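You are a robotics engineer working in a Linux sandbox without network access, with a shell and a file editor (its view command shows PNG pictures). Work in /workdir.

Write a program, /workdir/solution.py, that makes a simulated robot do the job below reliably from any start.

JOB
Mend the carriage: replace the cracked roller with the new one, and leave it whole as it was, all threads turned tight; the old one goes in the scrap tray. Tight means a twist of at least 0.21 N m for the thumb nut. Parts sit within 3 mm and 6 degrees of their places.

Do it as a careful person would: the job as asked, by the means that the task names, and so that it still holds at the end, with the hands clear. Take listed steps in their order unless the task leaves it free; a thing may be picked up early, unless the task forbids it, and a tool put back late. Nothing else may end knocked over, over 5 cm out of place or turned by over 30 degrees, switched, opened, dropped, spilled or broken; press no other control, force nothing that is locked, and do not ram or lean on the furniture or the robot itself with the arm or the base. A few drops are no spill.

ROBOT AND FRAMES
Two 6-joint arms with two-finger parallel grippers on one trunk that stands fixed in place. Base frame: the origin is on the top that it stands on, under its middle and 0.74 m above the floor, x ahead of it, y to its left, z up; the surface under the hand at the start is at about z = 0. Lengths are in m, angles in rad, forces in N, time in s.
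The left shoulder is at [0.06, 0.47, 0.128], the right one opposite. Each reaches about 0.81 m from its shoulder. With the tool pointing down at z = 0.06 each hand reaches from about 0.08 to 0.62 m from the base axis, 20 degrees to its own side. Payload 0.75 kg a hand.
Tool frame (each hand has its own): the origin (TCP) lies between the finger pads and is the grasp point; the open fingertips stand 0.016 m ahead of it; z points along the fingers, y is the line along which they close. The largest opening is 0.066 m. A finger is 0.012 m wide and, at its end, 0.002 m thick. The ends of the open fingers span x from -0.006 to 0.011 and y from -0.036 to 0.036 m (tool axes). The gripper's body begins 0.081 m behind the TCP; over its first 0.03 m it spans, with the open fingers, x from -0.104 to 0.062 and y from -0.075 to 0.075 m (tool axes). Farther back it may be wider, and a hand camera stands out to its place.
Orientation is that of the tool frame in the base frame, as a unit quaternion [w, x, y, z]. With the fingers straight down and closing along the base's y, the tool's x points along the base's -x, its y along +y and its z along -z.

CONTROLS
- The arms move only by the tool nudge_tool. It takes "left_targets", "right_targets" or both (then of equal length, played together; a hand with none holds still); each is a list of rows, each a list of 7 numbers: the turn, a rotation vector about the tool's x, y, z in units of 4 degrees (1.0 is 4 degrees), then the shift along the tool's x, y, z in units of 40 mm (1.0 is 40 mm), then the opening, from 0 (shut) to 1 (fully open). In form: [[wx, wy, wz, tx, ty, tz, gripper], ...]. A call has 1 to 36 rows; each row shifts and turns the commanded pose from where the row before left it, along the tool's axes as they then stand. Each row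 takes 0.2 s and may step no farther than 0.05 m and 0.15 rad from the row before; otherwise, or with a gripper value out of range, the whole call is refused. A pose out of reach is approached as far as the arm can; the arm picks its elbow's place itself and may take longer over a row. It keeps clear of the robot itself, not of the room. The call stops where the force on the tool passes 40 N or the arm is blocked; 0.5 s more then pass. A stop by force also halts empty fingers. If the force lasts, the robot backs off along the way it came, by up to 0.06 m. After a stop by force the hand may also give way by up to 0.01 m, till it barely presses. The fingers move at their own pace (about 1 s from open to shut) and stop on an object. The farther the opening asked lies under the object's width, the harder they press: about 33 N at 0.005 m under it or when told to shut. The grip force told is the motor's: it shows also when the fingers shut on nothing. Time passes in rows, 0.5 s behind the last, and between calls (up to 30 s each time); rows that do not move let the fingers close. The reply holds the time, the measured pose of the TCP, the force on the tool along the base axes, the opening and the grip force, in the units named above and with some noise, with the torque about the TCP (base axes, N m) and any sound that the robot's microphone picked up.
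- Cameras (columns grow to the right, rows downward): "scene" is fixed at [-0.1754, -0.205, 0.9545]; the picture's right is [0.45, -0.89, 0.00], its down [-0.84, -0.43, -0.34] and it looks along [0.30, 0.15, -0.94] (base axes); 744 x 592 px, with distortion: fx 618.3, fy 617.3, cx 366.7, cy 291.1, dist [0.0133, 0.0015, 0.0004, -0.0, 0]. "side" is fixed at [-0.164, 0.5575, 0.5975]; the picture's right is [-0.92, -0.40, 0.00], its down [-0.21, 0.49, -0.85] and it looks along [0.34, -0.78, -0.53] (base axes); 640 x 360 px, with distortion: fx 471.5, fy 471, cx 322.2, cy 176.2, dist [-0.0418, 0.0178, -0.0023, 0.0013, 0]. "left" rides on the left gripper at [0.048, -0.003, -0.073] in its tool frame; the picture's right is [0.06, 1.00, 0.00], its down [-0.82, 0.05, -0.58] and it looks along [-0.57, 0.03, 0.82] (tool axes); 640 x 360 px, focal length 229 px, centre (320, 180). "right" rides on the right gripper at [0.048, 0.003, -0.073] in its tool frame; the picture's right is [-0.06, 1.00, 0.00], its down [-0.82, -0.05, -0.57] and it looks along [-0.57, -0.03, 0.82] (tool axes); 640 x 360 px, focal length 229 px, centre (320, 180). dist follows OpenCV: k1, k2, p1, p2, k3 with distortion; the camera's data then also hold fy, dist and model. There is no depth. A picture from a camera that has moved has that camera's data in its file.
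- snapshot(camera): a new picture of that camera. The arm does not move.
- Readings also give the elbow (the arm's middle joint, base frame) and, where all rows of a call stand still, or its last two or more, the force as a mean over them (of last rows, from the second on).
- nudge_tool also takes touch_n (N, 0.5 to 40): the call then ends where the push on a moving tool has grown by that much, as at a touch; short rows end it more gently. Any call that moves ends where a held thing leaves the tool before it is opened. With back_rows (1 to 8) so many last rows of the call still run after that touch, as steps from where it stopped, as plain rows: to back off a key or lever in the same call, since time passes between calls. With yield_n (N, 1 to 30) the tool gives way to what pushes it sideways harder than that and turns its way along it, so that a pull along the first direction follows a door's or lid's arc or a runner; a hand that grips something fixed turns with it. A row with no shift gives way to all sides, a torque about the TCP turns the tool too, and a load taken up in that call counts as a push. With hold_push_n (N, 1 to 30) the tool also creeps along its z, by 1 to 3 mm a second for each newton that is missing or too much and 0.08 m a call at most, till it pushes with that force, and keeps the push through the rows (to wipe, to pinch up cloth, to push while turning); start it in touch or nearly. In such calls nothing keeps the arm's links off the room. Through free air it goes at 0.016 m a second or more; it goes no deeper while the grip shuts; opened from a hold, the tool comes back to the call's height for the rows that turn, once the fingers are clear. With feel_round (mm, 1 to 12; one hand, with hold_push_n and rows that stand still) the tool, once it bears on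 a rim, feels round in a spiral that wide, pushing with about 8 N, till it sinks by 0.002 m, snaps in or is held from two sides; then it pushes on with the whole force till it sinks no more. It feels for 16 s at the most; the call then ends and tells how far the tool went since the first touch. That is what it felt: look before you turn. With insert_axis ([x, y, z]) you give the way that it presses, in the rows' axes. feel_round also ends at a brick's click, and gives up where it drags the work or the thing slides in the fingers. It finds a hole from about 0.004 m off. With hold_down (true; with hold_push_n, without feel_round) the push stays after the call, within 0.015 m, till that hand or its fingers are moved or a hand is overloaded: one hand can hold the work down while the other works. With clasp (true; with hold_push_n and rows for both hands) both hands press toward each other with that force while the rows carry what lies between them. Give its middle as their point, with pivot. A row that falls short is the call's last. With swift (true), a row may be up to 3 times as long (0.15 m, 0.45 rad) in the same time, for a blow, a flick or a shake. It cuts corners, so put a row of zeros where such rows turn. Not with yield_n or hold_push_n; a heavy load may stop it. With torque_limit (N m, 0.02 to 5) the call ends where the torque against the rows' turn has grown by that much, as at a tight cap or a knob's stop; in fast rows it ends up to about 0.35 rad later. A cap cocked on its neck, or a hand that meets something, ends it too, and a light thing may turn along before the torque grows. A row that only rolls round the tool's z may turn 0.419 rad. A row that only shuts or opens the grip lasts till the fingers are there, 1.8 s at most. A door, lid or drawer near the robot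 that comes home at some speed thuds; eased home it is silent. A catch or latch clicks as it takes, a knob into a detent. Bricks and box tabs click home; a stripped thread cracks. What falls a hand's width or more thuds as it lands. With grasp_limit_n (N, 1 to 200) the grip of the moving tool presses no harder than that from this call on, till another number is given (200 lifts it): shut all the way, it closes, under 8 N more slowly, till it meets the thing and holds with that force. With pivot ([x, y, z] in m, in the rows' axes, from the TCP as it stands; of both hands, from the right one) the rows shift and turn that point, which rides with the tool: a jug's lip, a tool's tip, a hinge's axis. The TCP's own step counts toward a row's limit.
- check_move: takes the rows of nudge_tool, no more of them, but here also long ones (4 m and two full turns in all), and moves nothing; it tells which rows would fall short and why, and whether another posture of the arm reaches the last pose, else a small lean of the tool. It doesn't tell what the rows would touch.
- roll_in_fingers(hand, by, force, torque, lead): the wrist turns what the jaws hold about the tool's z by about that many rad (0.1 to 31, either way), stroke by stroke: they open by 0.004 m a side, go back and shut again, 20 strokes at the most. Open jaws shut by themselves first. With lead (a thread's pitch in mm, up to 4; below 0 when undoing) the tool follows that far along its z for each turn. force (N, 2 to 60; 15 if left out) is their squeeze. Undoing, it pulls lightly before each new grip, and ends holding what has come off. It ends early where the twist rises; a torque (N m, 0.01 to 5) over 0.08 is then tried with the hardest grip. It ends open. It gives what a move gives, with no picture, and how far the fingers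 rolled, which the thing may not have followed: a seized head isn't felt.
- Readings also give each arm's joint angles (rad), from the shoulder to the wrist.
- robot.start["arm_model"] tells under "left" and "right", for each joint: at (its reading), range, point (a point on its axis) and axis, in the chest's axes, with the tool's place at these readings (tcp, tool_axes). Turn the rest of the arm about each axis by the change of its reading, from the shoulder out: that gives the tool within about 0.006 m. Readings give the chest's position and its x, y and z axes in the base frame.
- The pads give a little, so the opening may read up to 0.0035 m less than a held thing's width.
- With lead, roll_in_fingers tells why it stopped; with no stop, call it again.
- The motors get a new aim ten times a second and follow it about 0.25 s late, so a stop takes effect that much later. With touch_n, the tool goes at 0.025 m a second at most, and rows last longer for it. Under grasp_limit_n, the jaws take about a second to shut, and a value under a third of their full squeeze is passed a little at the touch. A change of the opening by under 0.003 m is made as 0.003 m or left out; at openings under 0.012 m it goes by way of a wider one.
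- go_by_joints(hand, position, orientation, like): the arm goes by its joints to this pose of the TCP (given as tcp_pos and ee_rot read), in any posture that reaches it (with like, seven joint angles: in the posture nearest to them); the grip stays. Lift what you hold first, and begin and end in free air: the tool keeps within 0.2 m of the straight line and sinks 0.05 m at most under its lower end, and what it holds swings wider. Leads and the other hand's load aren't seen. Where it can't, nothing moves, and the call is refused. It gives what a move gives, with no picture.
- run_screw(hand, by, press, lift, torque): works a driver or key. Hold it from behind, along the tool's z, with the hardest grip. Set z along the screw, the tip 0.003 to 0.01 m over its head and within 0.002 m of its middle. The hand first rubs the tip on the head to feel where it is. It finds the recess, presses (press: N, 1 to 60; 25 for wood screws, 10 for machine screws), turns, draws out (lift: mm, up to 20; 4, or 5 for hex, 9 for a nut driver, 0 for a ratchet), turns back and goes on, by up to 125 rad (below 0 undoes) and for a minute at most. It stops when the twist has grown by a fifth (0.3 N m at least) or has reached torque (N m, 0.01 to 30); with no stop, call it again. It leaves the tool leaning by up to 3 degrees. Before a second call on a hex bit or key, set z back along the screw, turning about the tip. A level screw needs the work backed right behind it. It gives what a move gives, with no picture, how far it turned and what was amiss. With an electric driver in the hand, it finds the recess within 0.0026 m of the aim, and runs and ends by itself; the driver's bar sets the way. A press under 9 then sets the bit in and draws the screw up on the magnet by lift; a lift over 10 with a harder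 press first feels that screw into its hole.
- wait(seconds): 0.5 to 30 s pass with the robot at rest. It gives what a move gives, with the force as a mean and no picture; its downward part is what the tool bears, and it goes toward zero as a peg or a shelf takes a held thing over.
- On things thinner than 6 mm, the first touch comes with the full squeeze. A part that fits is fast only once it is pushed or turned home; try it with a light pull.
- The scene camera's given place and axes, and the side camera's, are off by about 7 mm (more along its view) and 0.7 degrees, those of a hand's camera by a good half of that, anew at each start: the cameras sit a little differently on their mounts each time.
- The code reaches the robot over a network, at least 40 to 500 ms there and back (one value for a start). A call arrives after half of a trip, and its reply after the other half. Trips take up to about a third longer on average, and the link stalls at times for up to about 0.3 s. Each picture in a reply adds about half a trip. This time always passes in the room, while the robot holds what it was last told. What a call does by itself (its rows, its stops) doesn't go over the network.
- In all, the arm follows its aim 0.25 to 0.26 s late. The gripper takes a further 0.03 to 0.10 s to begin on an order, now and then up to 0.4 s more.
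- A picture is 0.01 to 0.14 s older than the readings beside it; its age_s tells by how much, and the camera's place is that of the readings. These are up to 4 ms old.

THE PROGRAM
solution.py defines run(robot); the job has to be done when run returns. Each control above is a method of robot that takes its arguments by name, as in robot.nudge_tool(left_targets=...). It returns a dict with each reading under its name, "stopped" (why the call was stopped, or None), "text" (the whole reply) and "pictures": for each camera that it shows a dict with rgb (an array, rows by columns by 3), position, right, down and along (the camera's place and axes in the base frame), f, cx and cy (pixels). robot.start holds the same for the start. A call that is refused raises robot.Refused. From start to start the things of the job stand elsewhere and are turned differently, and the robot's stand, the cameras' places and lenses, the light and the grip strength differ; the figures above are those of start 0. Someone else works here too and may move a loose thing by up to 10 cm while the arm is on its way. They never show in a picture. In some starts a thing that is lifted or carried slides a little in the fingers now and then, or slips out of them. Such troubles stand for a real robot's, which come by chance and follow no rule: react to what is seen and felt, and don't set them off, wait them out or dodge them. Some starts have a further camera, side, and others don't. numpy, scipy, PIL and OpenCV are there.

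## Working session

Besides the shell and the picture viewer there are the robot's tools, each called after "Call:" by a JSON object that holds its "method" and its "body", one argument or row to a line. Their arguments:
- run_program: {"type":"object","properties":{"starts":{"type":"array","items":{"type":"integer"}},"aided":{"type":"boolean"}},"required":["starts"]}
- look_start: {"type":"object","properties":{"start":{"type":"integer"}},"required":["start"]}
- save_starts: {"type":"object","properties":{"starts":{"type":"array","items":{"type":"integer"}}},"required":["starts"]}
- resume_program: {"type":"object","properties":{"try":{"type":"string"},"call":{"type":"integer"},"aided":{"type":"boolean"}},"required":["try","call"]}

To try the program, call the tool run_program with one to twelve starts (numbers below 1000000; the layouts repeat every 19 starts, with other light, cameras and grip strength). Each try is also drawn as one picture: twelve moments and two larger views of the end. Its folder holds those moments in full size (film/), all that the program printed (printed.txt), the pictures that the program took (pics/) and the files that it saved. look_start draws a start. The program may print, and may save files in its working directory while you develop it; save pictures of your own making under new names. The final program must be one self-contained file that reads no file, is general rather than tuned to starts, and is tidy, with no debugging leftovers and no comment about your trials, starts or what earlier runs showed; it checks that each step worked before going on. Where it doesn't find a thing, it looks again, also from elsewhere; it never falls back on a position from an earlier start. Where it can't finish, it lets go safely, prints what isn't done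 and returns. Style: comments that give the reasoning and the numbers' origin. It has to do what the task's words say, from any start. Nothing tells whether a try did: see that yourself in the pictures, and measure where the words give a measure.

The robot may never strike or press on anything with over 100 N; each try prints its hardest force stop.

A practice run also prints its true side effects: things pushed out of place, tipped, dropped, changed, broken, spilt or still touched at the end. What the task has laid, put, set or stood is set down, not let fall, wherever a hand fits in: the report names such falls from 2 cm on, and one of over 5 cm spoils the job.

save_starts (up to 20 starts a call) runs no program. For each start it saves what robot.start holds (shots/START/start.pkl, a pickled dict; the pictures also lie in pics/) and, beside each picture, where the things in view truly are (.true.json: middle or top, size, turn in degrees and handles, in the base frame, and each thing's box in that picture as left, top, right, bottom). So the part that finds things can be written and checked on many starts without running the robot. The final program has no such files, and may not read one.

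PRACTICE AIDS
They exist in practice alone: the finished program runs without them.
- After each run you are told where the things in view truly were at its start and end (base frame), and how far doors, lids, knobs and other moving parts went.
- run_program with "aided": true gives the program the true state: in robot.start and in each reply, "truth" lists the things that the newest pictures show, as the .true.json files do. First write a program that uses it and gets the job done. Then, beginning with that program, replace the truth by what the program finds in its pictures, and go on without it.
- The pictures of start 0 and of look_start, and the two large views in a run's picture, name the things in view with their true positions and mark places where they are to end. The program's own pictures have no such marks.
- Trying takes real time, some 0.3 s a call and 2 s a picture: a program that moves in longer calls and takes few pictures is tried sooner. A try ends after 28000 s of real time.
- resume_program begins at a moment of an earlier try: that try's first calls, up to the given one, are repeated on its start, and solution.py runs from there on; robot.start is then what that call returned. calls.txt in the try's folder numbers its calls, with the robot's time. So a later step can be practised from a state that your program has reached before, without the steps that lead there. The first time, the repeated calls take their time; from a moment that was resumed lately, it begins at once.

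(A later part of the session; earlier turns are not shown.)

Call:
{"method": "run_program", "body": {
  "starts": [250,251,252,253,254,255,256,257,258,259,260,261]
}}

```text
start 250: the program ran to its end; ended at 1164 s after 725 calls; force stops 0; side effects: none; picture: runs/029_start250/film.png
truly, at the start (base frame, m): roller middle [0.166, 0.1, 0.026], turned -90.0 degrees; roller middle [0.214, 0.1, 0.026], turned -90.0 degrees; roller middle [0.082, 0.03, 0.008], turned 119.0 degrees; roller middle [0.214, 0.02, 0.026], turned -90.0 degrees; cup deck middle [0.19, 0.06, 0.044], turned -90.0 degrees; rubber buffer middle [0.19, 0.13, 0.05], turned -90.0 degrees; rubber buffer middle [0.19, -0.01, 0.05], turned -90.0 degrees; thumb nut middle [0.19, 0.13, 0.065], turned -90.0 degrees; thumb nut middle [0.19, -0.01, 0.065], turned -90.0 degrees; cracked roller middle [0.166, 0.02, 0.026], turned -90.0 degrees; w scrap top [0.118, -0.182, 0.004], turned 141.0 degrees; leaflet middle [0.435, 0.177, 0.133], turned -103.0 degrees; carriage chassis middle [0.19, 0.06, 0.035], turned -90.0 degrees; scrap tray middle [0.118, -0.182, 0.013], turned 141.0 degrees
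truly, at the end (base frame, m): roller middle [0.166, 0.1, 0.026], turned -91.0 degrees; roller middle [0.214, 0.1, 0.026], turned -91.0 degrees; roller middle [0.166, 0.02, 0.026], turned -167.0 degrees; roller middle [0.214, 0.02, 0.026], turned -91.0 degrees; cup deck middle [0.189, 0.06, 0.044], turned -91.0 degrees; rubber buffer middle [0.191, 0.13, 0.05], turned -120.0 degrees; rubber buffer middle [0.189, -0.01, 0.05], turned -91.0 degrees; thumb nut middle [0.19, 0.13, 0.065], turned 54.0 degrees; thumb nut middle [0.19, -0.01, 0.065], turned 111.0 degrees; cracked roller middle [0.119, -0.182, 0.012], turned -120.0 degrees; w scrap top [0.118, -0.182, 0.004], turned 141.0 degrees; leaflet middle [0.435, 0.177, 0.133], turned -103.0 degrees; scrap tray middle [0.118, -0.182, 0.013], turned 141.0 degrees; green measure body middle [0.28, -0.725, 0.048], turned -102.0 degrees; short sight glass middle [0.155, -0.76, 0.018], turned 90.0 degrees; carriage chassis middle [0.19, 0.06, 0.035], turned -90.0 degrees
The carriage is mended, and the cracked roller lies in the scrap tray.

start 251: the program ran to its end; ended at 1101 s after 775 calls; force stops 0; side effects: none; picture: runs/029_start251/film.png
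truly, at the start (base frame, m): roller middle [0.166, 0.1, 0.026], turned -90.0 degrees; roller middle [0.214, 0.1, 0.026], turned -90.0 degrees; roller middle [0.297, 0.106, 0.008], turned -116.0 degrees; roller middle [0.214, 0.02, 0.026], turned -90.0 degrees; cup deck middle [0.19, 0.06, 0.044], turned -90.0 degrees; rubber buffer middle [0.19, 0.13, 0.05], turned -90.0 degrees; rubber buffer middle [0.19, -0.01, 0.05], turned -90.0 degrees; thumb nut middle [0.19, 0.13, 0.065], turned -90.0 degrees; thumb nut middle [0.19, -0.01, 0.065], turned -90.0 degrees; cracked roller middle [0.166, 0.02, 0.026], turned -90.0 degrees; w scrap top [0.261, -0.201, 0.004], turned -92.0 degrees; scrap tray middle [0.261, -0.201, 0.013], turned -92.0 degrees; leaflet middle [0.486, 0.034, 0.133], turned -87.0 degrees; carriage chassis middle [0.19, 0.06, 0.035], turned -90.0 degrees
truly, at the end (base frame, m): roller middle [0.166, 0.099, 0.026], turned -90.0 degrees; roller middle [0.214, 0.099, 0.026], turned -90.0 degrees; roller middle [0.166, 0.019, 0.026], turned -55.0 degrees; roller middle [0.214, 0.019, 0.026], turned -90.0 degrees; cup deck middle [0.189, 0.061, 0.044], turned -90.0 degrees; rubber buffer middle [0.191, 0.129, 0.05], turned -89.0 degrees; rubber buffer middle [0.19, -0.01, 0.05], turned -88.0 degrees; thumb nut middle [0.19, 0.13, 0.065], turned 9.0 degrees; thumb nut middle [0.19, -0.01, 0.065], turned -53.0 degrees; cracked roller middle [0.269, -0.204, 0.012], turned -166.0 degrees; w scrap top [0.261, -0.201, 0.004], turned -92.0 degrees; scrap tray middle [0.261, -0.201, 0.013], turned -92.0 degrees; green measure body middle [0.28, -0.725, 0.048], turned -102.0 degrees; short sight glass middle [0.155, -0.76, 0.018], turned 90.0 degrees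; carriage chassis middle [0.19, 0.06, 0.035], turned -90.0 degrees
The carriage is mended, and the cracked roller lies in the scrap tray.

start 252: the program ran to its end; ended at 1049 s after 756 calls; force stops 0; side effects: none; picture: runs/029_start252/film.png
truly, at the start (base frame, m): roller middle [0.166, 0.05, 0.026], turned -90.0 degrees; roller middle [0.214, 0.05, 0.026], turned -90.0 degrees; roller middle [0.173, -0.246, 0.008], turned -166.0 degrees; roller middle [0.214, -0.03, 0.026], turned -90.0 degrees; cup deck middle [0.19, 0.01, 0.044], turned -90.0 degrees; rubber buffer middle [0.19, 0.08, 0.05], turned -90.0 degrees; rubber buffer middle [0.19, -0.06, 0.05], turned -90.0 degrees; thumb nut middle [0.19, 0.08, 0.065], turned -90.0 degrees; thumb nut middle [0.19, -0.06, 0.065], turned -90.0 degrees; cracked roller middle [0.166, -0.03, 0.026], turned -90.0 degrees; w scrap top [0.256, -0.372, 0.004], turned -90.0 degrees; scrap tray middle [0.256, -0.372, 0.013], turned -90.0 degrees; leaflet middle [0.389, -0.004, 0.133], turned -79.0 degrees
truly, at the end (base frame, m): roller middle [0.166, 0.049, 0.026], turned -89.0 degrees; roller middle [0.214, 0.049, 0.026], turned -90.0 degrees; roller middle [0.165, -0.031, 0.026], turned -167.0 degrees; roller middle [0.213, -0.031, 0.026], turned -90.0 degrees; cup deck middle [0.19, 0.009, 0.044], turned -90.0 degrees; rubber buffer middle [0.189, 0.08, 0.05], turned -89.0 degrees; rubber buffer middle [0.189, -0.06, 0.05], turned -89.0 degrees; thumb nut middle [0.19, 0.079, 0.065], turned 149.0 degrees; thumb nut middle [0.19, -0.061, 0.065], turned -64.0 degrees; cracked roller middle [0.255, -0.369, 0.012], turned -150.0 degrees; w scrap top [0.256, -0.372, 0.004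], turned -90.0 degrees; scrap tray middle [0.256, -0.372, 0.013], turned -90.0 degrees; green measure body middle [0.28, -0.775, 0.048], turned -102.0 degrees
The carriage is mended, and the cracked roller lies in the scrap tray.

start 253: the program ran to its end; ended at 316 s after 148 calls; force stops 0; side effects: none; picture: runs/029_start253/film.png
truly, at the start (base frame, m): roller middle [0.166, 0.0, 0.026], turned -90.0 degrees; roller middle [0.214, 0.0, 0.026], turned -90.0 degrees; roller middle [0.217, -0.223, 0.008], turned 40.0 degrees; roller middle [0.214, -0.08, 0.026], turned -90.0 degrees; cup deck middle [0.19, -0.04, 0.044], turned -90.0 degrees; rubber buffer middle [0.19, 0.03, 0.05], turned -90.0 degrees; rubber buffer middle [0.19, -0.11, 0.05], turned -90.0 degrees; thumb nut middle [0.19, 0.03, 0.065], turned -90.0 degrees; thumb nut middle [0.19, -0.11, 0.065], turned -90.0 degrees; cracked roller middle [0.166, -0.08, 0.026], turned -90.0 degrees; w scrap top [0.041, -0.154, 0.004], turned -72.0 degrees; leaflet middle [0.449, -0.03, 0.133], turned -71.0 degrees; carriage chassis middle [0.19, -0.04, 0.035], turned -90.0 degrees; scrap tray middle [0.041, -0.154, 0.013], turned -72.0 degrees
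truly, at the end (base frame, m): roller middle [0.167, 0.001, 0.026], turned -90.0 degrees; roller middle [0.215, 0.001, 0.026], turned -90.0 degrees; roller middle [0.217, -0.223, 0.008], turned 40.0 degrees; roller middle [0.215, -0.079, 0.026], turned -90.0 degrees; cup deck middle [0.191, -0.039, 0.044], turned -90.0 degrees; rubber buffer middle [0.191, 0.031, 0.05], turned -90.0 degrees; rubber buffer middle [0.19, -0.11, 0.05], turned -90.0 degrees; thumb nut middle [0.19, 0.031, 0.065], turned -90.0 degrees; thumb nut middle [0.191, -0.109, 0.071], turned 89.0 degrees; cracked roller middle [0.167, -0.08, 0.026], turned -90.0 degrees; w scrap top [0.041, -0.154, 0.004], turned -72.0 degrees; scrap tray middle [0.041, -0.154, 0.013], turned -72.0 degrees; carriage chassis middle [0.19, -0.039, 0.035], turned -90.0 degrees; green measure body middle [0.28, -0.825, 0.048], turned -102.0 degrees
Not done: taking off the right thumb nut and buffer, and all that follows; the right thumb nut does not come off.

start 254: the program ran to its end; ended at 1325 s after 854 calls; force stops 0; side effects: none; picture: runs/029_start254/film.png
truly, at the start (base frame, m): roller middle [0.166, 0.1, 0.026], turned -90.0 degrees; roller middle [0.214, 0.1, 0.026], turned -90.0 degrees; roller middle [0.064, 0.082, 0.008], turned 132.0 degrees; roller middle [0.214, 0.02, 0.026], turned -90.0 degrees; cup deck middle [0.19, 0.06, 0.044], turned -90.0 degrees; rubber buffer middle [0.19, 0.13, 0.05], turned -90.0 degrees; rubber buffer middle [0.19, -0.01, 0.05], turned -90.0 degrees; thumb nut middle [0.19, 0.13, 0.065], turned -90.0 degrees; thumb nut middle [0.19, -0.01, 0.065], turned -90.0 degrees; cracked roller middle [0.166, 0.02, 0.026], turned -90.0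 degrees; w scrap top [0.32, -0.231, 0.004], turned -61.0 degrees; leaflet middle [0.388, 0.172, 0.133], turned -99.0 degrees; scrap tray middle [0.32, -0.231, 0.013], turned -61.0 degrees; carriage chassis middle [0.19, 0.06, 0.035], turned -90.0 degrees
truly, at the end (base frame, m): roller middle [0.167, 0.1, 0.026], turned -90.0 degrees; roller middle [0.214, 0.1, 0.026], turned -90.0 degrees; roller middle [0.166, 0.02, 0.026], turned -4.0 degrees; roller middle [0.214, 0.019, 0.026], turned -90.0 degrees; cup deck middle [0.191, 0.059, 0.044], turned -90.0 degrees; rubber buffer middle [0.19, 0.13, 0.05], turned -89.0 degrees; rubber buffer middle [0.191, -0.011, 0.05], turned -89.0 degrees; thumb nut middle [0.19, 0.13, 0.065], turned 55.0 degrees; thumb nut middle [0.19, -0.01, 0.065], turned -7.0 degrees; cracked roller middle [0.325, -0.23, 0.012], turned -134.0 degrees; w scrap top [0.32, -0.231, 0.004], turned -61.0 degrees; scrap tray middle [0.32, -0.231, 0.013], turned -61.0 degrees; leaflet middle [0.388, 0.172, 0.133], turned -99.0 degrees; green measure body middle [0.28, -0.725, 0.048], turned -102.0 degrees; carriage chassis middle [0.19, 0.06, 0.035], turned -90.0 degrees; red measure body middle [0.28, -0.815, 0.042], turned -82.0 degrees
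The carriage is mended, and the cracked roller lies in the scrap tray.

start 255: the program ran to its end; ended at 1026 s after 736 calls; force stops 0; side effects: none; picture: runs/029_start255/film.png
truly, at the start (base frame, m): roller middle [0.166, 0.1, 0.026], turned -90.0 degrees; roller middle [0.214, 0.1, 0.026], turned -90.0 degrees; roller middle [0.073, -0.182, 0.008], turned -26.0 degrees; roller middle [0.214, 0.02, 0.026], turned -90.0 degrees; cup deck middle [0.19, 0.06, 0.044], turned -90.0 degrees; rubber buffer middle [0.19, 0.13, 0.05], turned -90.0 degrees; rubber buffer middle [0.19, -0.01, 0.05], turned -90.0 degrees; thumb nut middle [0.19, 0.13, 0.065], turned -90.0 degrees; thumb nut middle [0.19, -0.01, 0.065], turned -90.0 degrees; cracked roller middle [0.166, 0.02, 0.026], turned -90.0 degrees; w scrap top [0.203, -0.267, 0.004], turned -82.0 degrees; leaflet middle [0.436, 0.154, 0.133], turned -83.0 degrees; carriage chassis middle [0.19, 0.06, 0.035], turned -90.0 degrees; scrap tray middle [0.203, -0.267, 0.013], turned -82.0 degrees
truly, at the end (base frame, m): roller middle [0.167, 0.1, 0.026], turned -89.0 degrees; roller middle [0.214, 0.1, 0.026], turned -90.0 degrees; roller middle [0.166, 0.02, 0.026], turned -24.0 degrees; roller middle [0.214, 0.02, 0.026], turned -87.0 degrees; cup deck middle [0.19, 0.06, 0.044], turned -90.0 degrees; rubber buffer middle [0.191, 0.129, 0.05], turned -90.0 degrees; rubber buffer middle [0.19, -0.01, 0.05], turned -119.0 degrees; thumb nut middle [0.19, 0.13, 0.065], turned -17.0 degrees; thumb nut middle [0.19, -0.01, 0.065], turned -58.0 degrees; cracked roller middle [0.204, -0.27, 0.012], turned -163.0 degrees; w scrap top [0.203, -0.267, 0.004], turned -82.0 degrees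; scrap tray middle [0.203, -0.267, 0.013], turned -82.0 degrees; leaflet middle [0.436, 0.154, 0.133], turned -83.0 degrees; carriage chassis middle [0.19, 0.06, 0.035], turned -90.0 degrees
The carriage is mended, and the cracked roller lies in the scrap tray.

start 256: the program ran to its end; ended at 1209 s after 793 calls; force stops 0; side effects: none; picture: runs/029_start256/film.png
truly, at the start (base frame, m): roller middle [0.166, 0.05, 0.026], turned -90.0 degrees; roller middle [0.214, 0.05, 0.026], turned -90.0 degrees; roller middle [0.148, -0.187, 0.008], turned -180.0 degrees; roller middle [0.214, -0.03, 0.026], turned -90.0 degrees; cup deck middle [0.19, 0.01, 0.044], turned -90.0 degrees; rubber buffer middle [0.19, 0.08, 0.05], turned -90.0 degrees; rubber buffer middle [0.19, -0.06, 0.05], turned -90.0 degrees; thumb nut middle [0.19, 0.08, 0.065], turned -90.0 degrees; thumb nut middle [0.19, -0.06, 0.065], turned -90.0 degrees; cracked roller middle [0.166, -0.03, 0.026], turned -90.0 degrees; w scrap top [0.298, -0.365, 0.004], turned -82.0 degrees; leaflet middle [0.451, 0.085, 0.133], turned -95.0 degrees; carriage chassis middle [0.19, 0.01, 0.035], turned -90.0 degrees; scrap tray middle [0.298, -0.365, 0.013], turned -82.0 degrees; green measure body middle [0.28, -0.775, 0.048], turned -102.0 degrees
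truly, at the end (base frame, m): roller middle [0.166, 0.049, 0.026], turned -87.0 degrees; roller middle [0.213, 0.049, 0.026], turned -90.0 degrees; roller middle [0.165, -0.031, 0.026], turned -170.0 degrees; roller middle [0.214, -0.03, 0.026], turned -88.0 degrees; cup deck middle [0.19, 0.01, 0.044], turned -90.0 degrees; rubber buffer middle [0.19, 0.079, 0.05], turned -88.0 degrees; rubber buffer middle [0.19, -0.06, 0.05], turned -137.0 degrees; thumb nut middle [0.19, 0.08, 0.065], turned 62.0 degrees; thumb nut middle [0.19, -0.06, 0.065], turned 20.0 degrees; cracked roller middle [0.299, -0.367, 0.012], turned -166.0 degrees; w scrap top [0.298, -0.365, 0.004], turned -82.0 degrees; scrap tray middle [0.298, -0.365, 0.013], turned -82.0 degrees; green measure body middle [0.28, -0.775, 0.048], turned -102.0 degrees; leaflet middle [0.451, 0.085, 0.133], turned -95.0 degrees
the left thumb nut slipped out of the fingers; trying again
the left thumb nut slipped out of the fingers; trying again
the left thumb nut slipped out of the fingers; trying again
the left thumb nut slipped out of the fingers; trying again
The carriage is mended, and the cracked roller lies in the scrap tray.

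start 257: the program ran to its end; ended at 1042 s after 742 calls; force stops 0; side effects: none; picture: runs/029_start257/film.png
truly, at the start (base frame, m): roller middle [0.166, 0.1, 0.026], turned -90.0 degrees; roller middle [0.214, 0.1, 0.026], turned -90.0 degrees; roller middle [0.272, -0.041, 0.008], turned -139.0 degrees; roller middle [0.214, 0.02, 0.026], turned -90.0 degrees; cup deck middle [0.19, 0.06, 0.044], turned -90.0 degrees; rubber buffer middle [0.19, 0.13, 0.05], turned -90.0 degrees; rubber buffer middle [0.19, -0.01, 0.05], turned -90.0 degrees; thumb nut middle [0.19, 0.13, 0.065], turned -90.0 degrees; thumb nut middle [0.19, -0.01, 0.065], turned -90.0 degrees; cracked roller middle [0.166, 0.02, 0.026], turned -90.0 degrees; w scrap top [0.293, -0.305, 0.004], turned -126.0 degrees; leaflet middle [0.444, 0.186, 0.133], turned -93.0 degrees; scrap tray middle [0.293, -0.305, 0.013], turned -126.0 degrees; carriage chassis middle [0.19, 0.06, 0.035], turned -90.0 degrees
truly, at the end (base frame, m): roller middle [0.166, 0.099, 0.026], turned -90.0 degrees; roller middle [0.214, 0.099, 0.026], turned -91.0 degrees; roller middle [0.165, 0.019, 0.026], turned 132.0 degrees; roller middle [0.214, 0.019, 0.026], turned -92.0 degrees; cup deck middle [0.19, 0.059, 0.044], turned -90.0 degrees; rubber buffer middle [0.189, 0.13, 0.05], turned -88.0 degrees; rubber buffer middle [0.189, -0.01, 0.05], turned -91.0 degrees; thumb nut middle [0.189, 0.13, 0.065], turned 63.0 degrees; thumb nut middle [0.19, -0.01, 0.065], turned 41.0 degrees; cracked roller middle [0.293, -0.309, 0.012], turned -44.0 degrees; w scrap top [0.293, -0.305, 0.004], turned -126.0 degrees; scrap tray middle [0.293, -0.305, 0.013], turned -126.0 degrees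; leaflet middle [0.444, 0.186, 0.133], turned -93.0 degrees; carriage chassis middle [0.189, 0.06, 0.035], turned -90.0 degrees; red measure body middle [0.28, -0.815, 0.042], turned -82.0 degrees
the left thumb nut slipped out of the fingers; trying again
The carriage is mended, and the cracked roller lies in the scrap tray.

start 258: the program ran to its end; ended at 1007 s after 709 calls; force stops 0; side effects: none; picture: runs/029_start258/film.png
truly, at the start (base frame, m): roller middle [0.166, 0.05, 0.026], turned -90.0 degrees; roller middle [0.214, 0.05, 0.026], turned -90.0 degrees; roller middle [0.277, -0.093, 0.008], turned 71.0 degrees; roller middle [0.214, -0.03, 0.026], turned -90.0 degrees; cup deck middle [0.19, 0.01, 0.044], turned -90.0 degrees; rubber buffer middle [0.19, 0.08, 0.05], turned -90.0 degrees; rubber buffer middle [0.19, -0.06, 0.05], turned -90.0 degrees; thumb nut middle [0.19, 0.08, 0.065], turned -90.0 degrees; thumb nut middle [0.19, -0.06, 0.065], turned -90.0 degrees; cracked roller middle [0.166, -0.03, 0.026], turned -90.0 degrees; w scrap top [0.099, -0.299, 0.004], turned -122.0 degrees; carriage chassis middle [0.19, 0.01, 0.035], turned -90.0 degrees; leaflet middle [0.474, -0.108, 0.133], turned -80.0 degrees; scrap tray middle [0.099, -0.299, 0.013], turned -122.0 degrees
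truly, at the end (base frame, m): roller middle [0.166, 0.05, 0.026], turned -89.0 degrees; roller middle [0.214, 0.049, 0.026], turned -89.0 degrees; roller middle [0.166, -0.03, 0.026], turned 26.0 degrees; roller middle [0.214, -0.031, 0.026], turned -89.0 degrees; cup deck middle [0.19, 0.011, 0.044], turned -90.0 degrees; rubber buffer middle [0.19, 0.079, 0.05], turned -93.0 degrees; rubber buffer middle [0.19, -0.061, 0.05], turned -91.0 degrees; thumb nut middle [0.19, 0.08, 0.065], turned 51.0 degrees; thumb nut middle [0.19, -0.06, 0.065], turned -52.0 degrees; cracked roller middle [0.099, -0.297, 0.012], turned -45.0 degrees; w scrap top [0.099, -0.299, 0.004], turned -122.0 degrees; scrap tray middle [0.099, -0.299, 0.013], turned -122.0 degrees; green measure body middle [0.28, -0.775, 0.048], turned -102.0 degrees; leaflet middle [0.474, -0.108, 0.133], turned -80.0 degrees; short sight glass middle [0.155, -0.81, 0.018], turned 90.0 degrees
The carriage is mended, and the cracked roller lies in the scrap tray.

start 259: the program ran to its end; ended at 1103 s after 731 calls; force stops 0; side effects: none; picture: runs/029_start259/film.png
truly, at the start (base frame, m): roller middle [0.116, 0.05, 0.026], turned -90.0 degrees; roller middle [0.164, 0.05, 0.026], turned -90.0 degrees; roller middle [0.047, -0.084, 0.008], turned 75.0 degrees; roller middle [0.164, -0.03, 0.026], turned -90.0 degrees; cup deck middle [0.14, 0.01, 0.044], turned -90.0 degrees; rubber buffer middle [0.14, 0.08, 0.05], turned -90.0 degrees; rubber buffer middle [0.14, -0.06, 0.05], turned -90.0 degrees; thumb nut middle [0.14, 0.08, 0.065], turned -90.0 degrees; thumb nut middle [0.14, -0.06, 0.065], turned -90.0 degrees; cracked roller middle [0.116, -0.03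, 0.026], turned -90.0 degrees; w scrap top [0.181, -0.232, 0.004], turned -80.0 degrees; leaflet middle [0.337, 0.128, 0.133], turned -90.0 degrees; carriage chassis middle [0.14, 0.01, 0.035], turned -90.0 degrees; scrap tray middle [0.181, -0.232, 0.013], turned -80.0 degrees
truly, at the end (base frame, m): roller middle [0.115, 0.05, 0.026], turned -89.0 degrees; roller middle [0.164, 0.05, 0.026], turned -88.0 degrees; roller middle [0.115, -0.031, 0.026], turned -150.0 degrees; roller middle [0.163, -0.031, 0.026], turned -88.0 degrees; cup deck middle [0.14, 0.009, 0.044], turned -90.0 degrees; rubber buffer middle [0.139, 0.08, 0.05], turned -86.0 degrees; rubber buffer middle [0.139, -0.06, 0.05], turned -89.0 degrees; thumb nut middle [0.14, 0.08, 0.065], turned 48.0 degrees; thumb nut middle [0.14, -0.06, 0.065], turned -66.0 degrees; cracked roller middle [0.184, -0.231, 0.012], turned -150.0 degrees; w scrap top [0.181, -0.231, 0.004], turned -80.0 degrees; scrap tray middle [0.181, -0.231, 0.013], turned -80.0 degrees; leaflet middle [0.337, 0.128, 0.133], turned -90.0 degrees; green measure body middle [0.23, -0.775, 0.048], turned -102.0 degrees
The carriage is mended, and the cracked roller lies in the scrap tray.

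start 260: the program ran to its end; ended at 1079 s after 697 calls; force stops 0; side effects: none; picture: runs/029_start260/film.png
truly, at the start (base frame, m): roller middle [0.166, 0.1, 0.026], turned -90.0 degrees; roller middle [0.214, 0.1, 0.026], turned -90.0 degrees; roller middle [0.315, 0.182, 0.008], turned -26.0 degrees; roller middle [0.214, 0.02, 0.026], turned -90.0 degrees; cup deck middle [0.19, 0.06, 0.044], turned -90.0 degrees; rubber buffer middle [0.19, 0.13, 0.05], turned -90.0 degrees; rubber buffer middle [0.19, -0.01, 0.05], turned -90.0 degrees; thumb nut middle [0.19, 0.13, 0.065], turned -90.0 degrees; thumb nut middle [0.19, -0.01, 0.065], turned -90.0 degrees; cracked roller middle [0.166, 0.02, 0.026], turned -90.0 degrees; w scrap top [0.224, -0.179, 0.004], turned 0.0 degrees; leaflet middle [0.516, 0.062, 0.133], turned -88.0 degrees; scrap tray middle [0.224, -0.179, 0.013], turned 0.0 degrees; carriage chassis middle [0.19, 0.06, 0.035], turned -90.0 degrees
truly, at the end (base frame, m): roller middle [0.166, 0.1, 0.026], turned -90.0 degrees; roller middle [0.214, 0.099, 0.026], turned -90.0 degrees; roller middle [0.166, 0.02, 0.026], turned -43.0 degrees; roller middle [0.214, 0.02, 0.026], turned -91.0 degrees; cup deck middle [0.19, 0.059, 0.044], turned -91.0 degrees; rubber buffer middle [0.191, 0.131, 0.05], turned -89.0 degrees; rubber buffer middle [0.19, -0.01, 0.05], turned -91.0 degrees; thumb nut middle [0.19, 0.13, 0.065], turned 61.0 degrees; thumb nut middle [0.19, -0.01, 0.065], turned -36.0 degrees; cracked roller middle [0.222, -0.176, 0.012], turned -90.0 degrees; w scrap top [0.224, -0.179, 0.004], turned 0.0 degrees; scrap tray middle [0.224, -0.179, 0.013], turned 0.0 degrees; green measure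 body middle [0.28, -0.725, 0.048], turned -102.0 degrees; carriage chassis middle [0.19, 0.06, 0.035], turned -90.0 degrees; red measure body middle [0.28, -0.815, 0.042], turned -82.0 degrees
The carriage is mended, and the cracked roller lies in the scrap tray.

start 261: the program ran to its end; ended at 1180 s after 689 calls; force stops 0; side effects: none; picture: runs/029_start261/film.png
truly, at the start (base frame, m): roller middle [0.166, 0.0, 0.026], turned -90.0 degrees; roller middle [0.214, 0.0, 0.026], turned -90.0 degrees; roller middle [0.3, -0.067, 0.008], turned -153.0 degrees; roller middle [0.214, -0.08, 0.026], turned -90.0 degrees; cup deck middle [0.19, -0.04, 0.044], turned -90.0 degrees; rubber buffer middle [0.19, 0.03, 0.05], turned -90.0 degrees; rubber buffer middle [0.19, -0.11, 0.05], turned -90.0 degrees; thumb nut middle [0.19, 0.03, 0.065], turned -90.0 degrees; thumb nut middle [0.19, -0.11, 0.065], turned -90.0 degrees; cracked roller middle [0.166, -0.08, 0.026], turned -90.0 degrees; w scrap top [0.129, -0.244, 0.004], turned 74.0 degrees; scrap tray middle [0.129, -0.244, 0.013], turned 74.0 degrees; leaflet middle [0.501, -0.107, 0.133], turned -95.0 degrees
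truly, at the end (base frame, m): roller middle [0.165, 0.0, 0.026], turned -90.0 degrees; roller middle [0.214, -0.001, 0.026], turned -90.0 degrees; roller middle [0.165, -0.08, 0.026], turned 146.0 degrees; roller middle [0.213, -0.08, 0.026], turned -90.0 degrees; cup deck middle [0.19, -0.04, 0.044], turned -91.0 degrees; rubber buffer middle [0.189, 0.03, 0.05], turned -90.0 degrees; rubber buffer middle [0.189, -0.111, 0.05], turned -106.0 degrees; thumb nut middle [0.19, 0.03, 0.065], turned 57.0 degrees; thumb nut middle [0.19, -0.11, 0.065], turned 34.0 degrees; cracked roller middle [0.133, -0.242, 0.012], turned -31.0 degrees; w scrap top [0.129, -0.243, 0.004], turned 74.0 degrees; scrap tray middle [0.129, -0.243, 0.013], turned 74.0 degrees; leaflet middle [0.501, -0.107, 0.133], turned -95.0 degrees; carriage chassis middle [0.19, -0.04, 0.035], turned -90.0 degrees
The carriage is mended, and the cracked roller lies in the scrap tray.
```

```bash
cd /workdir; ls runs/029_start253 runs/029_start253/pics | head -50; cat runs/029_start253/printed.txt; grep -n snapshot runs/029_start253/calls.txt | cut -c1-120; cat src/50_bench.py | sed -n 1,260p
```

```text
runs/029_start253:
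calls.txt
film
film.png
pics
printed.txt
solution.py

runs/029_start253/pics:
000_left.json
000_left.png
000_right.json
000_right.png
000_scene.json
000_scene.png
000_side.json
000_side.png
004_scene.json
004_scene.png
008_left.json
008_left.png
012_left.json
012_left.png
019_right.json
019_right.png
023_right.json
023_right.png
027_right.json
027_right.png
096_right.json
096_right.png
123_right.json
123_right.png
151_right.json
151_right.png
Not done: taking off the right thumb nut and buffer, and all that follows; the right thumb nut does not come off.
3:3 7.3 s snapshot
6:6 18.5 s snapshot
9:9 25.4 s snapshot
14:14 37.5 s snapshot
17:17 44.4 s snapshot
20:20 50.8 s snapshot
74:74 163.8 s snapshot
97:97 211.5 s snapshot
121:121 260.2 s snapshot
# ---------------------------------------------------------------- the things on the bench

# How far a part may be from a guess, as three turns and three shifts: lying flat on the top,
# or flat on something else, on its stud or pin, between the fingers (tool axes), and fallen anyhow.
LYING = [0.5 * DEG, 0.5 * DEG, 4 * DEG, 5 * MM, 5 * MM, 1 * MM]
LEVEL = [1 * DEG, 1 * DEG, 4 * DEG, 5 * MM, 5 * MM, 8 * MM]
ON_POST = [1 * DEG, 1 * DEG, 0.5 * DEG, 0.7 * MM, 0.7 * MM, 4 * MM]
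HELD = [1 * DEG, 3 * DEG, 3 * DEG, 3 * MM, 0.5 * MM, 3 * MM]
FALLEN = [10 * DEG, 10 * DEG, 10 * DEG, 5 * MM, 5 * MM, 8 * MM]


class Thing:
    """`pose` is in the jig's frame, or in the tool's while `holder` has it; None till it is found.

    A part of the carriage also has a `seat` there, and the height `post` of its stud or pin.
    `lost` says that the thing is no longer where its pose has it.
    """

    def __init__(self, name, shape, pose=None, seat=None, post=None):
        self.name, self.shape, self.seat, self.post = name, shape, seat, post
        self.pose, self.holder, self.seated = seat if pose is None else pose, None, seat is not None
        self.lost = self.pose is None

    def where(self):
        return self.holder.tool @ self.pose if self.holder else self.pose

    def middle(self):
        return apply(self.where(), self.shape.middle)

    def on_post(self, height):
        return upright(*self.seat[:2, 3], height)


class Bench:
    """Keeps track of the things and measures them, and the hands, in the pictures."""

    def __init__(self, robot):
        self.robot = robot
        sides = {1: "left", -1: "right"}
        self.nuts = {s: Thing(f"{side} thumb nut", NUT, None, upright(0, s * STUD_Y, NUT_SEAT), STUD_TOP)
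                     for s, side in sides.items()}
        self.buffers = {s: Thing(f"{side} buffer", BUFFER, None, upright(0, s * STUD_Y, BUFFER_SEAT), STUD_TOP)
                        for s, side in sides.items()}
        self.deck = Thing("deck", DECK, None, upright(0, 0, DECK_SEAT), STUD_TOP)
        self.new_roller = Thing("new roller", ROLLER)
        self.rollers = [Thing("roller", ROLLER, None, upright(x, y, ROLLER_SEAT), PIN_TOP) for x, y in PINS]
        self.rollers.append(self.new_roller)
        self.tray, self.leaflet, self.mast = Thing("scrap tray", TRAY), Thing("leaflet", LEAFLET), Thing("mast", MAST)
        self.jig, self.chassis = Thing("jig", JIG, upright()), Thing("chassis", CHASSIS, upright())
        self.feet = {s: Thing("arm's foot", ARM_FOOT) for s in sides}
        self.parts = [*self.nuts.values(), *self.buffers.values(), self.deck, *self.rollers]
        self.fixed = [self.jig, self.chassis, self.leaflet, self.mast, *self.feet.values(),
                      *(Thing("stud", STUD, upright(0, s * STUD_Y)) for s in sides),
                      *(Thing("pin", PIN, upright(x, y)) for x, y in PINS)]

    def standing(self, but=()):
        return [thing for thing in self.parts + self.fixed + [self.tray]
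                if not thing.lost and not thing.holder and thing not in but]

    def tall(self):
        return [thing for thing in (self.leaflet, self.mast) if not thing.lost]

    def room(self, places, points, things):
        """For each place (a pose in the jig's frame), the least distance of its points from those things.

        The leaflet and the mast are known only from afar, so the last centimetre to them counts little.
        """
        places = np.asarray(places)
        points = points @ places[:, :3, :3].transpose(0, 2, 1) + places[:, None, :3, 3]
        least = np.ones(len(places))
        for thing in things:
            gap = thing.shape.clearance(apply(inverse(thing.pose), points)).min(1)
            least = np.minimum(least, gap - np.clip(0.8 * gap, 0, 10 * MM) * (thing in self.tall()))
        return least

    def place_robot(self, base):
        """The mast stands at the base frame's origin, and the arms under their shoulders."""
        self.mast.pose, self.mast.lost = base, False
        for sign, foot in self.feet.items():
            foot.pose, foot.lost = base @ upright(0.06, sign * 0.47), False

    # ---- the scene camera

    def find_jig(self):
        """The jig's pose in the base frame, or None.

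        The scene camera's stated place is off by up to 3 cm on the top, but for all things alike,
        so it is taken relative to the jig as it shows.
        """
        picture = Picture(self.robot.snapshot(camera="scene")["pictures"]["scene"])
        picture.camera = picture.given_pose
        jig, score = Plan(picture, (0.25, 0), 0.4, JIG_TOP, 4 * MM).find(JIG)
        if score < 0.3:
            return None
        near = Plan(picture, jig[:2, 3], 0.16, JIG_TOP, 1.5 * MM)
        jig, _ = near.find(JIG, yaws=yaw_of(jig) + np.arange(-4, 4.1, 0.5) * DEG)
        picture.camera = inverse(jig) @ picture.given_pose
        self.scene = picture
        self.place_robot(inverse(jig))
        return jig

    def look_from_afar(self):
        picture = Picture(self.robot.snapshot(camera="scene")["pictures"]["scene"])
        picture.camera = self.scene.camera
        return picture

    def find_leaflet(self):
        plan = Plan(self.scene, (0.1, 0), 0.5, 0, 4 * MM)
        # Farther than 0.3 m it is out of the way, and there the wall behind the top looks like it.
        self.leaflet.pose, score = plan.find(LEAFLET, plan.points[..., 0] < 0.3, np.arange(-45, 46, 3) * DEG)
        self.leaflet.lost = score < 0.2

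    def spot(self, picture, thing, centre=(0, 0), within=0.5, on_top=True, not_at=()):
        """Looks for a thing by its colour and size; returns its rough pose, as if flat on the top, or None."""
        cell = 2 * MM if thing.shape.extent < 0.05 else 3 * MM
        plan = Plan(picture, centre, within + thing.shape.extent + 0.02, thing.shape.height / 2, cell)
        from_mast = apply(inverse(self.mast.pose), plan.points)
        allowed = np.linalg.norm(plan.points[..., :2] - centre, axis=-1) < within
        allowed &= from_mast[..., 0] > -MAST.extent  # the top ends right behind the mast
        for place in not_at:
            allowed &= np.linalg.norm(plan.points[..., :2] - place[:2, 3], axis=-1) > thing.shape.extent
        if thing.shape.colour == "dark":  # so are the arms, which rest farther out
            allowed &= abs(from_mast[..., 1]) < 0.38
        for other in self.standing(but=[thing]):
            if other is self.leaflet:  # it has pictures of the parts on it
                plan.leave_out(LEAFLET, other.pose, 15 * MM)
            elif other is self.jig and on_top:
                allowed &= JIG.beside(plan.points) > 0
            elif other.shape.colour == thing.shape.colour:
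                plan.leave_out(other.shape, other.pose, 3 * MM)
            elif other is self.deck and thing.shape.colour == "dark":
                plan.leave_out(DECK.solids[1], other.pose, 0)
        place, score = plan.find(thing.shape, allowed, on_top=on_top)
        return place if score > 0.3 else None

    # ---- the hand cameras

    def in_view(self, picture, camera, edge, own=None, margin=2 * MM):
        """The points of an edge (jig frame) that neither the fingers nor another part hide."""
        pixels = picture.pixels(apply(inverse(camera), edge[:, :3]))
        shown = sample(picture.hidden, pixels) < 0.1
        for part in self.parts:
            if part is not own and not part.lost:
                to_part = inverse(part.where())
                shown &= ~part.shape.hides(apply(to_part, edge[:, :3]), apply(to_part, camera[:3, 3]), margin)
        return shown

    def look(self, arm):
        """Takes a picture and corrects the arm's true pose by the jig, if enough of it shows."""
        picture = arm.snapshot()
        self.place_camera(arm, picture)
        picture.camera = arm.camera
        return picture

    def place_camera(self, arm, picture):
        """The unknowns are the change of the arm's state, and the chassis' play in the jig (x, y, yaw)."""
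        def camera(change):
            return arm.true_pose(arm.angles, arm.state + change[:16]) @ arm.mount

        def frames(change):
            to_camera = inverse(camera(change))
            return to_camera, to_camera @ upright(change[16], change[17], 0, change[18])

        side = (picture.shows("jig") - picture.shows("top")) * (1 - picture.hidden)

        def edges(change, reach):
            now = camera(change)
            outline = jig_outline(now[:3, 3])
            found = [(0, outline[self.in_view(picture, now, outline)], side)]
            if reach <= 3:  # close enough not to mistake one edge for its neighbour
                rim = prism_outline(rectangle(*CHASSIS_HALF), CHASSIS_BEVEL, CHASSIS_BEVEL, now[:3, 3])
                found.append((1, rim[self.in_view(picture, now, rim)], None))
                for roller in self.rollers:
                    if roller.seated:
                        rim = moved(roller.seat, np.vstack(ROLLER.edges(now[:3, 3] - roller.seat[:3, 3])))
                        found.append((1, rim[self.in_view(picture, now, rim, roller)], None))
            return [item for item in found if len(item[1])]

        start, reaches = np.zeros(19), (8, 4, 3, 3, 2)
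        if arm.spread[WRIST, WRIST] > (1.9 * DEG) ** 2:
            # The first picture: try out the offsets that shift, turn and scale the view most.
            tries = grid(*[np.linspace(-14, 14, 19) * DEG] * 2, np.array([-4, 0, 4]) * DEG, [-0.012, 0, 0.012])
            candidates = np.zeros((len(tries), 19))
            candidates[:, [FOREARM, WRIST, ROLL, 8]] = tries
            outline = jig_outline(arm.camera[:3, 3])
            start = best_start(picture, lambda change: frames(change)[0], outline, side, candidates, 4)
            reaches = (14, 10, 6, 4, 3, 3, 2)
        spread = block_diag(arm.spread, np.diag(np.square([0.4 * MM, 0.4 * MM, 0.25 * DEG])))
        fit = Fit(picture, frames, edges, spread, reaches, start)
        if fit.count < 50 or fit.share < 0.6:
            return False
        arm.state, arm.spread = arm.state + fit.state[:16], fit.spread[:16, :16]
        return True

    def measure(self, picture, part, guess, spread, axes=np.eye(3), reaches=(10, 6, 4, 3, 2)):
        """Fits a part's pose near a guess; `spread` is that of turns and shifts along `axes`."""
        frame = pose(axes, apply(guess, part.shape.middle))
        rest, to_camera, side = inverse(frame) @ guess, inverse(picture.camera), picture.side(part.shape.colour)

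        def edges(change, reach):
            now = frame @ twist(change) @ rest
            outline, inner = part.shape.edges(apply(inverse(now), picture.camera[:3, 3]))
            found = [(outline, side)] if reach > 3 else [(outline, None), (inner, None)]
            found = [(edge[self.in_view(picture, picture.camera, moved(now, edge), part, 0.5 * MM)], by)
                     for edge, by in found if len(edge)]
            return [(0, edge, by) for edge, by in found if len(edge)]

        shown = to_camera @ frame @ np.diag([1, 1 - part.shape.squash * bool(part.holder), 1, 1])
        fit = Fit(picture, lambda change: [shown @ twist(change) @ rest], edges, np.diag(np.square(spread)), reaches)
        fit.pose = frame @ twist(fit.state) @ rest
        fit.share *= min(1, fit.count / 30)  # a few points fit anywhere
        return fit

    def measure_on_post(self, picture, part):
        """The best fit of a part on its stud or pin, at any height there."""
        heights = np.arange(part.seat[2, 3], part.post + 2 * MM, 3 * MM)
        return best_of([self.measure(picture, part, part.on_post(z), ON_POST, reaches=(4, 3, 3, 2)) for z in heights])

    @staticmethod
    def likely_poses(picture, shape, attitudes, middles, count):
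        """Tries a shape's edges in each attitude and at each place; gives the best few poses."""
        to_camera, side, centre = inverse(picture.camera), picture.side(shape.colour), middles.mean(0)
        tried = []
        for attitude in attitudes:
            place = pose(attitude, centre - attitude @ shape.middle)
            outline, inner = shape.edges(apply(inverse(place), picture.camera[:3, 3]))
            edge = moved(place, outline if shape.round else np.vstack([outline, inner]))
            step = 3 * project_edge(picture, to_camera, edge)[1]
            pixels = picture.pixels(apply(to_camera, edge[:, :3] + (middles - centre)[:, None]))
            within, without = pixels - step, pixels + step
            contrast = np.linalg.norm(sample(picture.logs, within) - sample(picture.logs, without), axis=2)
            drop = np.clip(sample(side, within) - sample(side, without), -1, 1)
            score = np.minimum(contrast, 0.6) + drop * (np.arange(len(edge)) < len(outline))
            shown = picture.covers(pixels) & (sample(picture.hidden, within) + sample(picture.hidden, without) < 0.1)
            score = (score * shown).sum(1) / (shown.sum(1) + 0.2 * len(edge) + 1)
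            tried.append((score.max(), upright(*middles[score.argmax()] - centre) @ place))
        return [place for _, place in sorted(tried, key=lambda item: -item[0])[:count]]

    def measure_load(self, picture, part):
        """Finds how a part sits between the fingers, where it may have slid or turned."""
        guess, axes, shape = part.where(), part.holder.tool[:3, :3], part.shape
        fits = [self.measure(picture, part, guess, HELD, axes, (4, 3, 3, 2))]
        if fits[0].share < 0.8:
            turns = grid([0], np.arange(-30, 31, 6), [0] if shape.round else np.arange(-12, 13, 4)) * DEG
            attitudes = axes @ Rotation.from_rotvec(turns).as_matrix() @ axes.T @ guess[:3, :3]
            middles = part.middle() + grid(np.arange(-12, 13, 1.5), [0], np.arange(-8, 13, 2)) @ axes.T * MM
            guesses = self.likely_poses(picture, shape, attitudes, middles, 3)
            guesses += [shape.upside_down(place) for place in (guess, guesses[0]) if shape.boss]
            fits += [self.measure(picture, part, place, HELD, axes, (6, 4, 3, 3, 2)) for place in guesses]
        fit = best_of(fits[:1], fits[1:])
        if fit.share > 0.55:
            part.pose = inverse(part.holder.tool) @ fit.pose

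    def examine(self, picture, part, middle, spacing):
        """Fits of a part that may lie any way up, with its middle near the ray to `middle`."""
        ray = picture.camera[:3, 3] - middle
        heights = np.arange(6, 80, 8) * MM if JIG.beside(middle) < 60 * MM else np.array([8, 14, 20]) * MM
        beside = grid(*[np.arange(-3, 4) * spacing if part.shape.round else np.arange(-1, 2) * spacing] * 2, [0])
        shares = np.clip((heights - middle[2]) / ray[2], -1, 0.6)
        middles = np.vstack([middle + ray * share + beside for share in shares])
```

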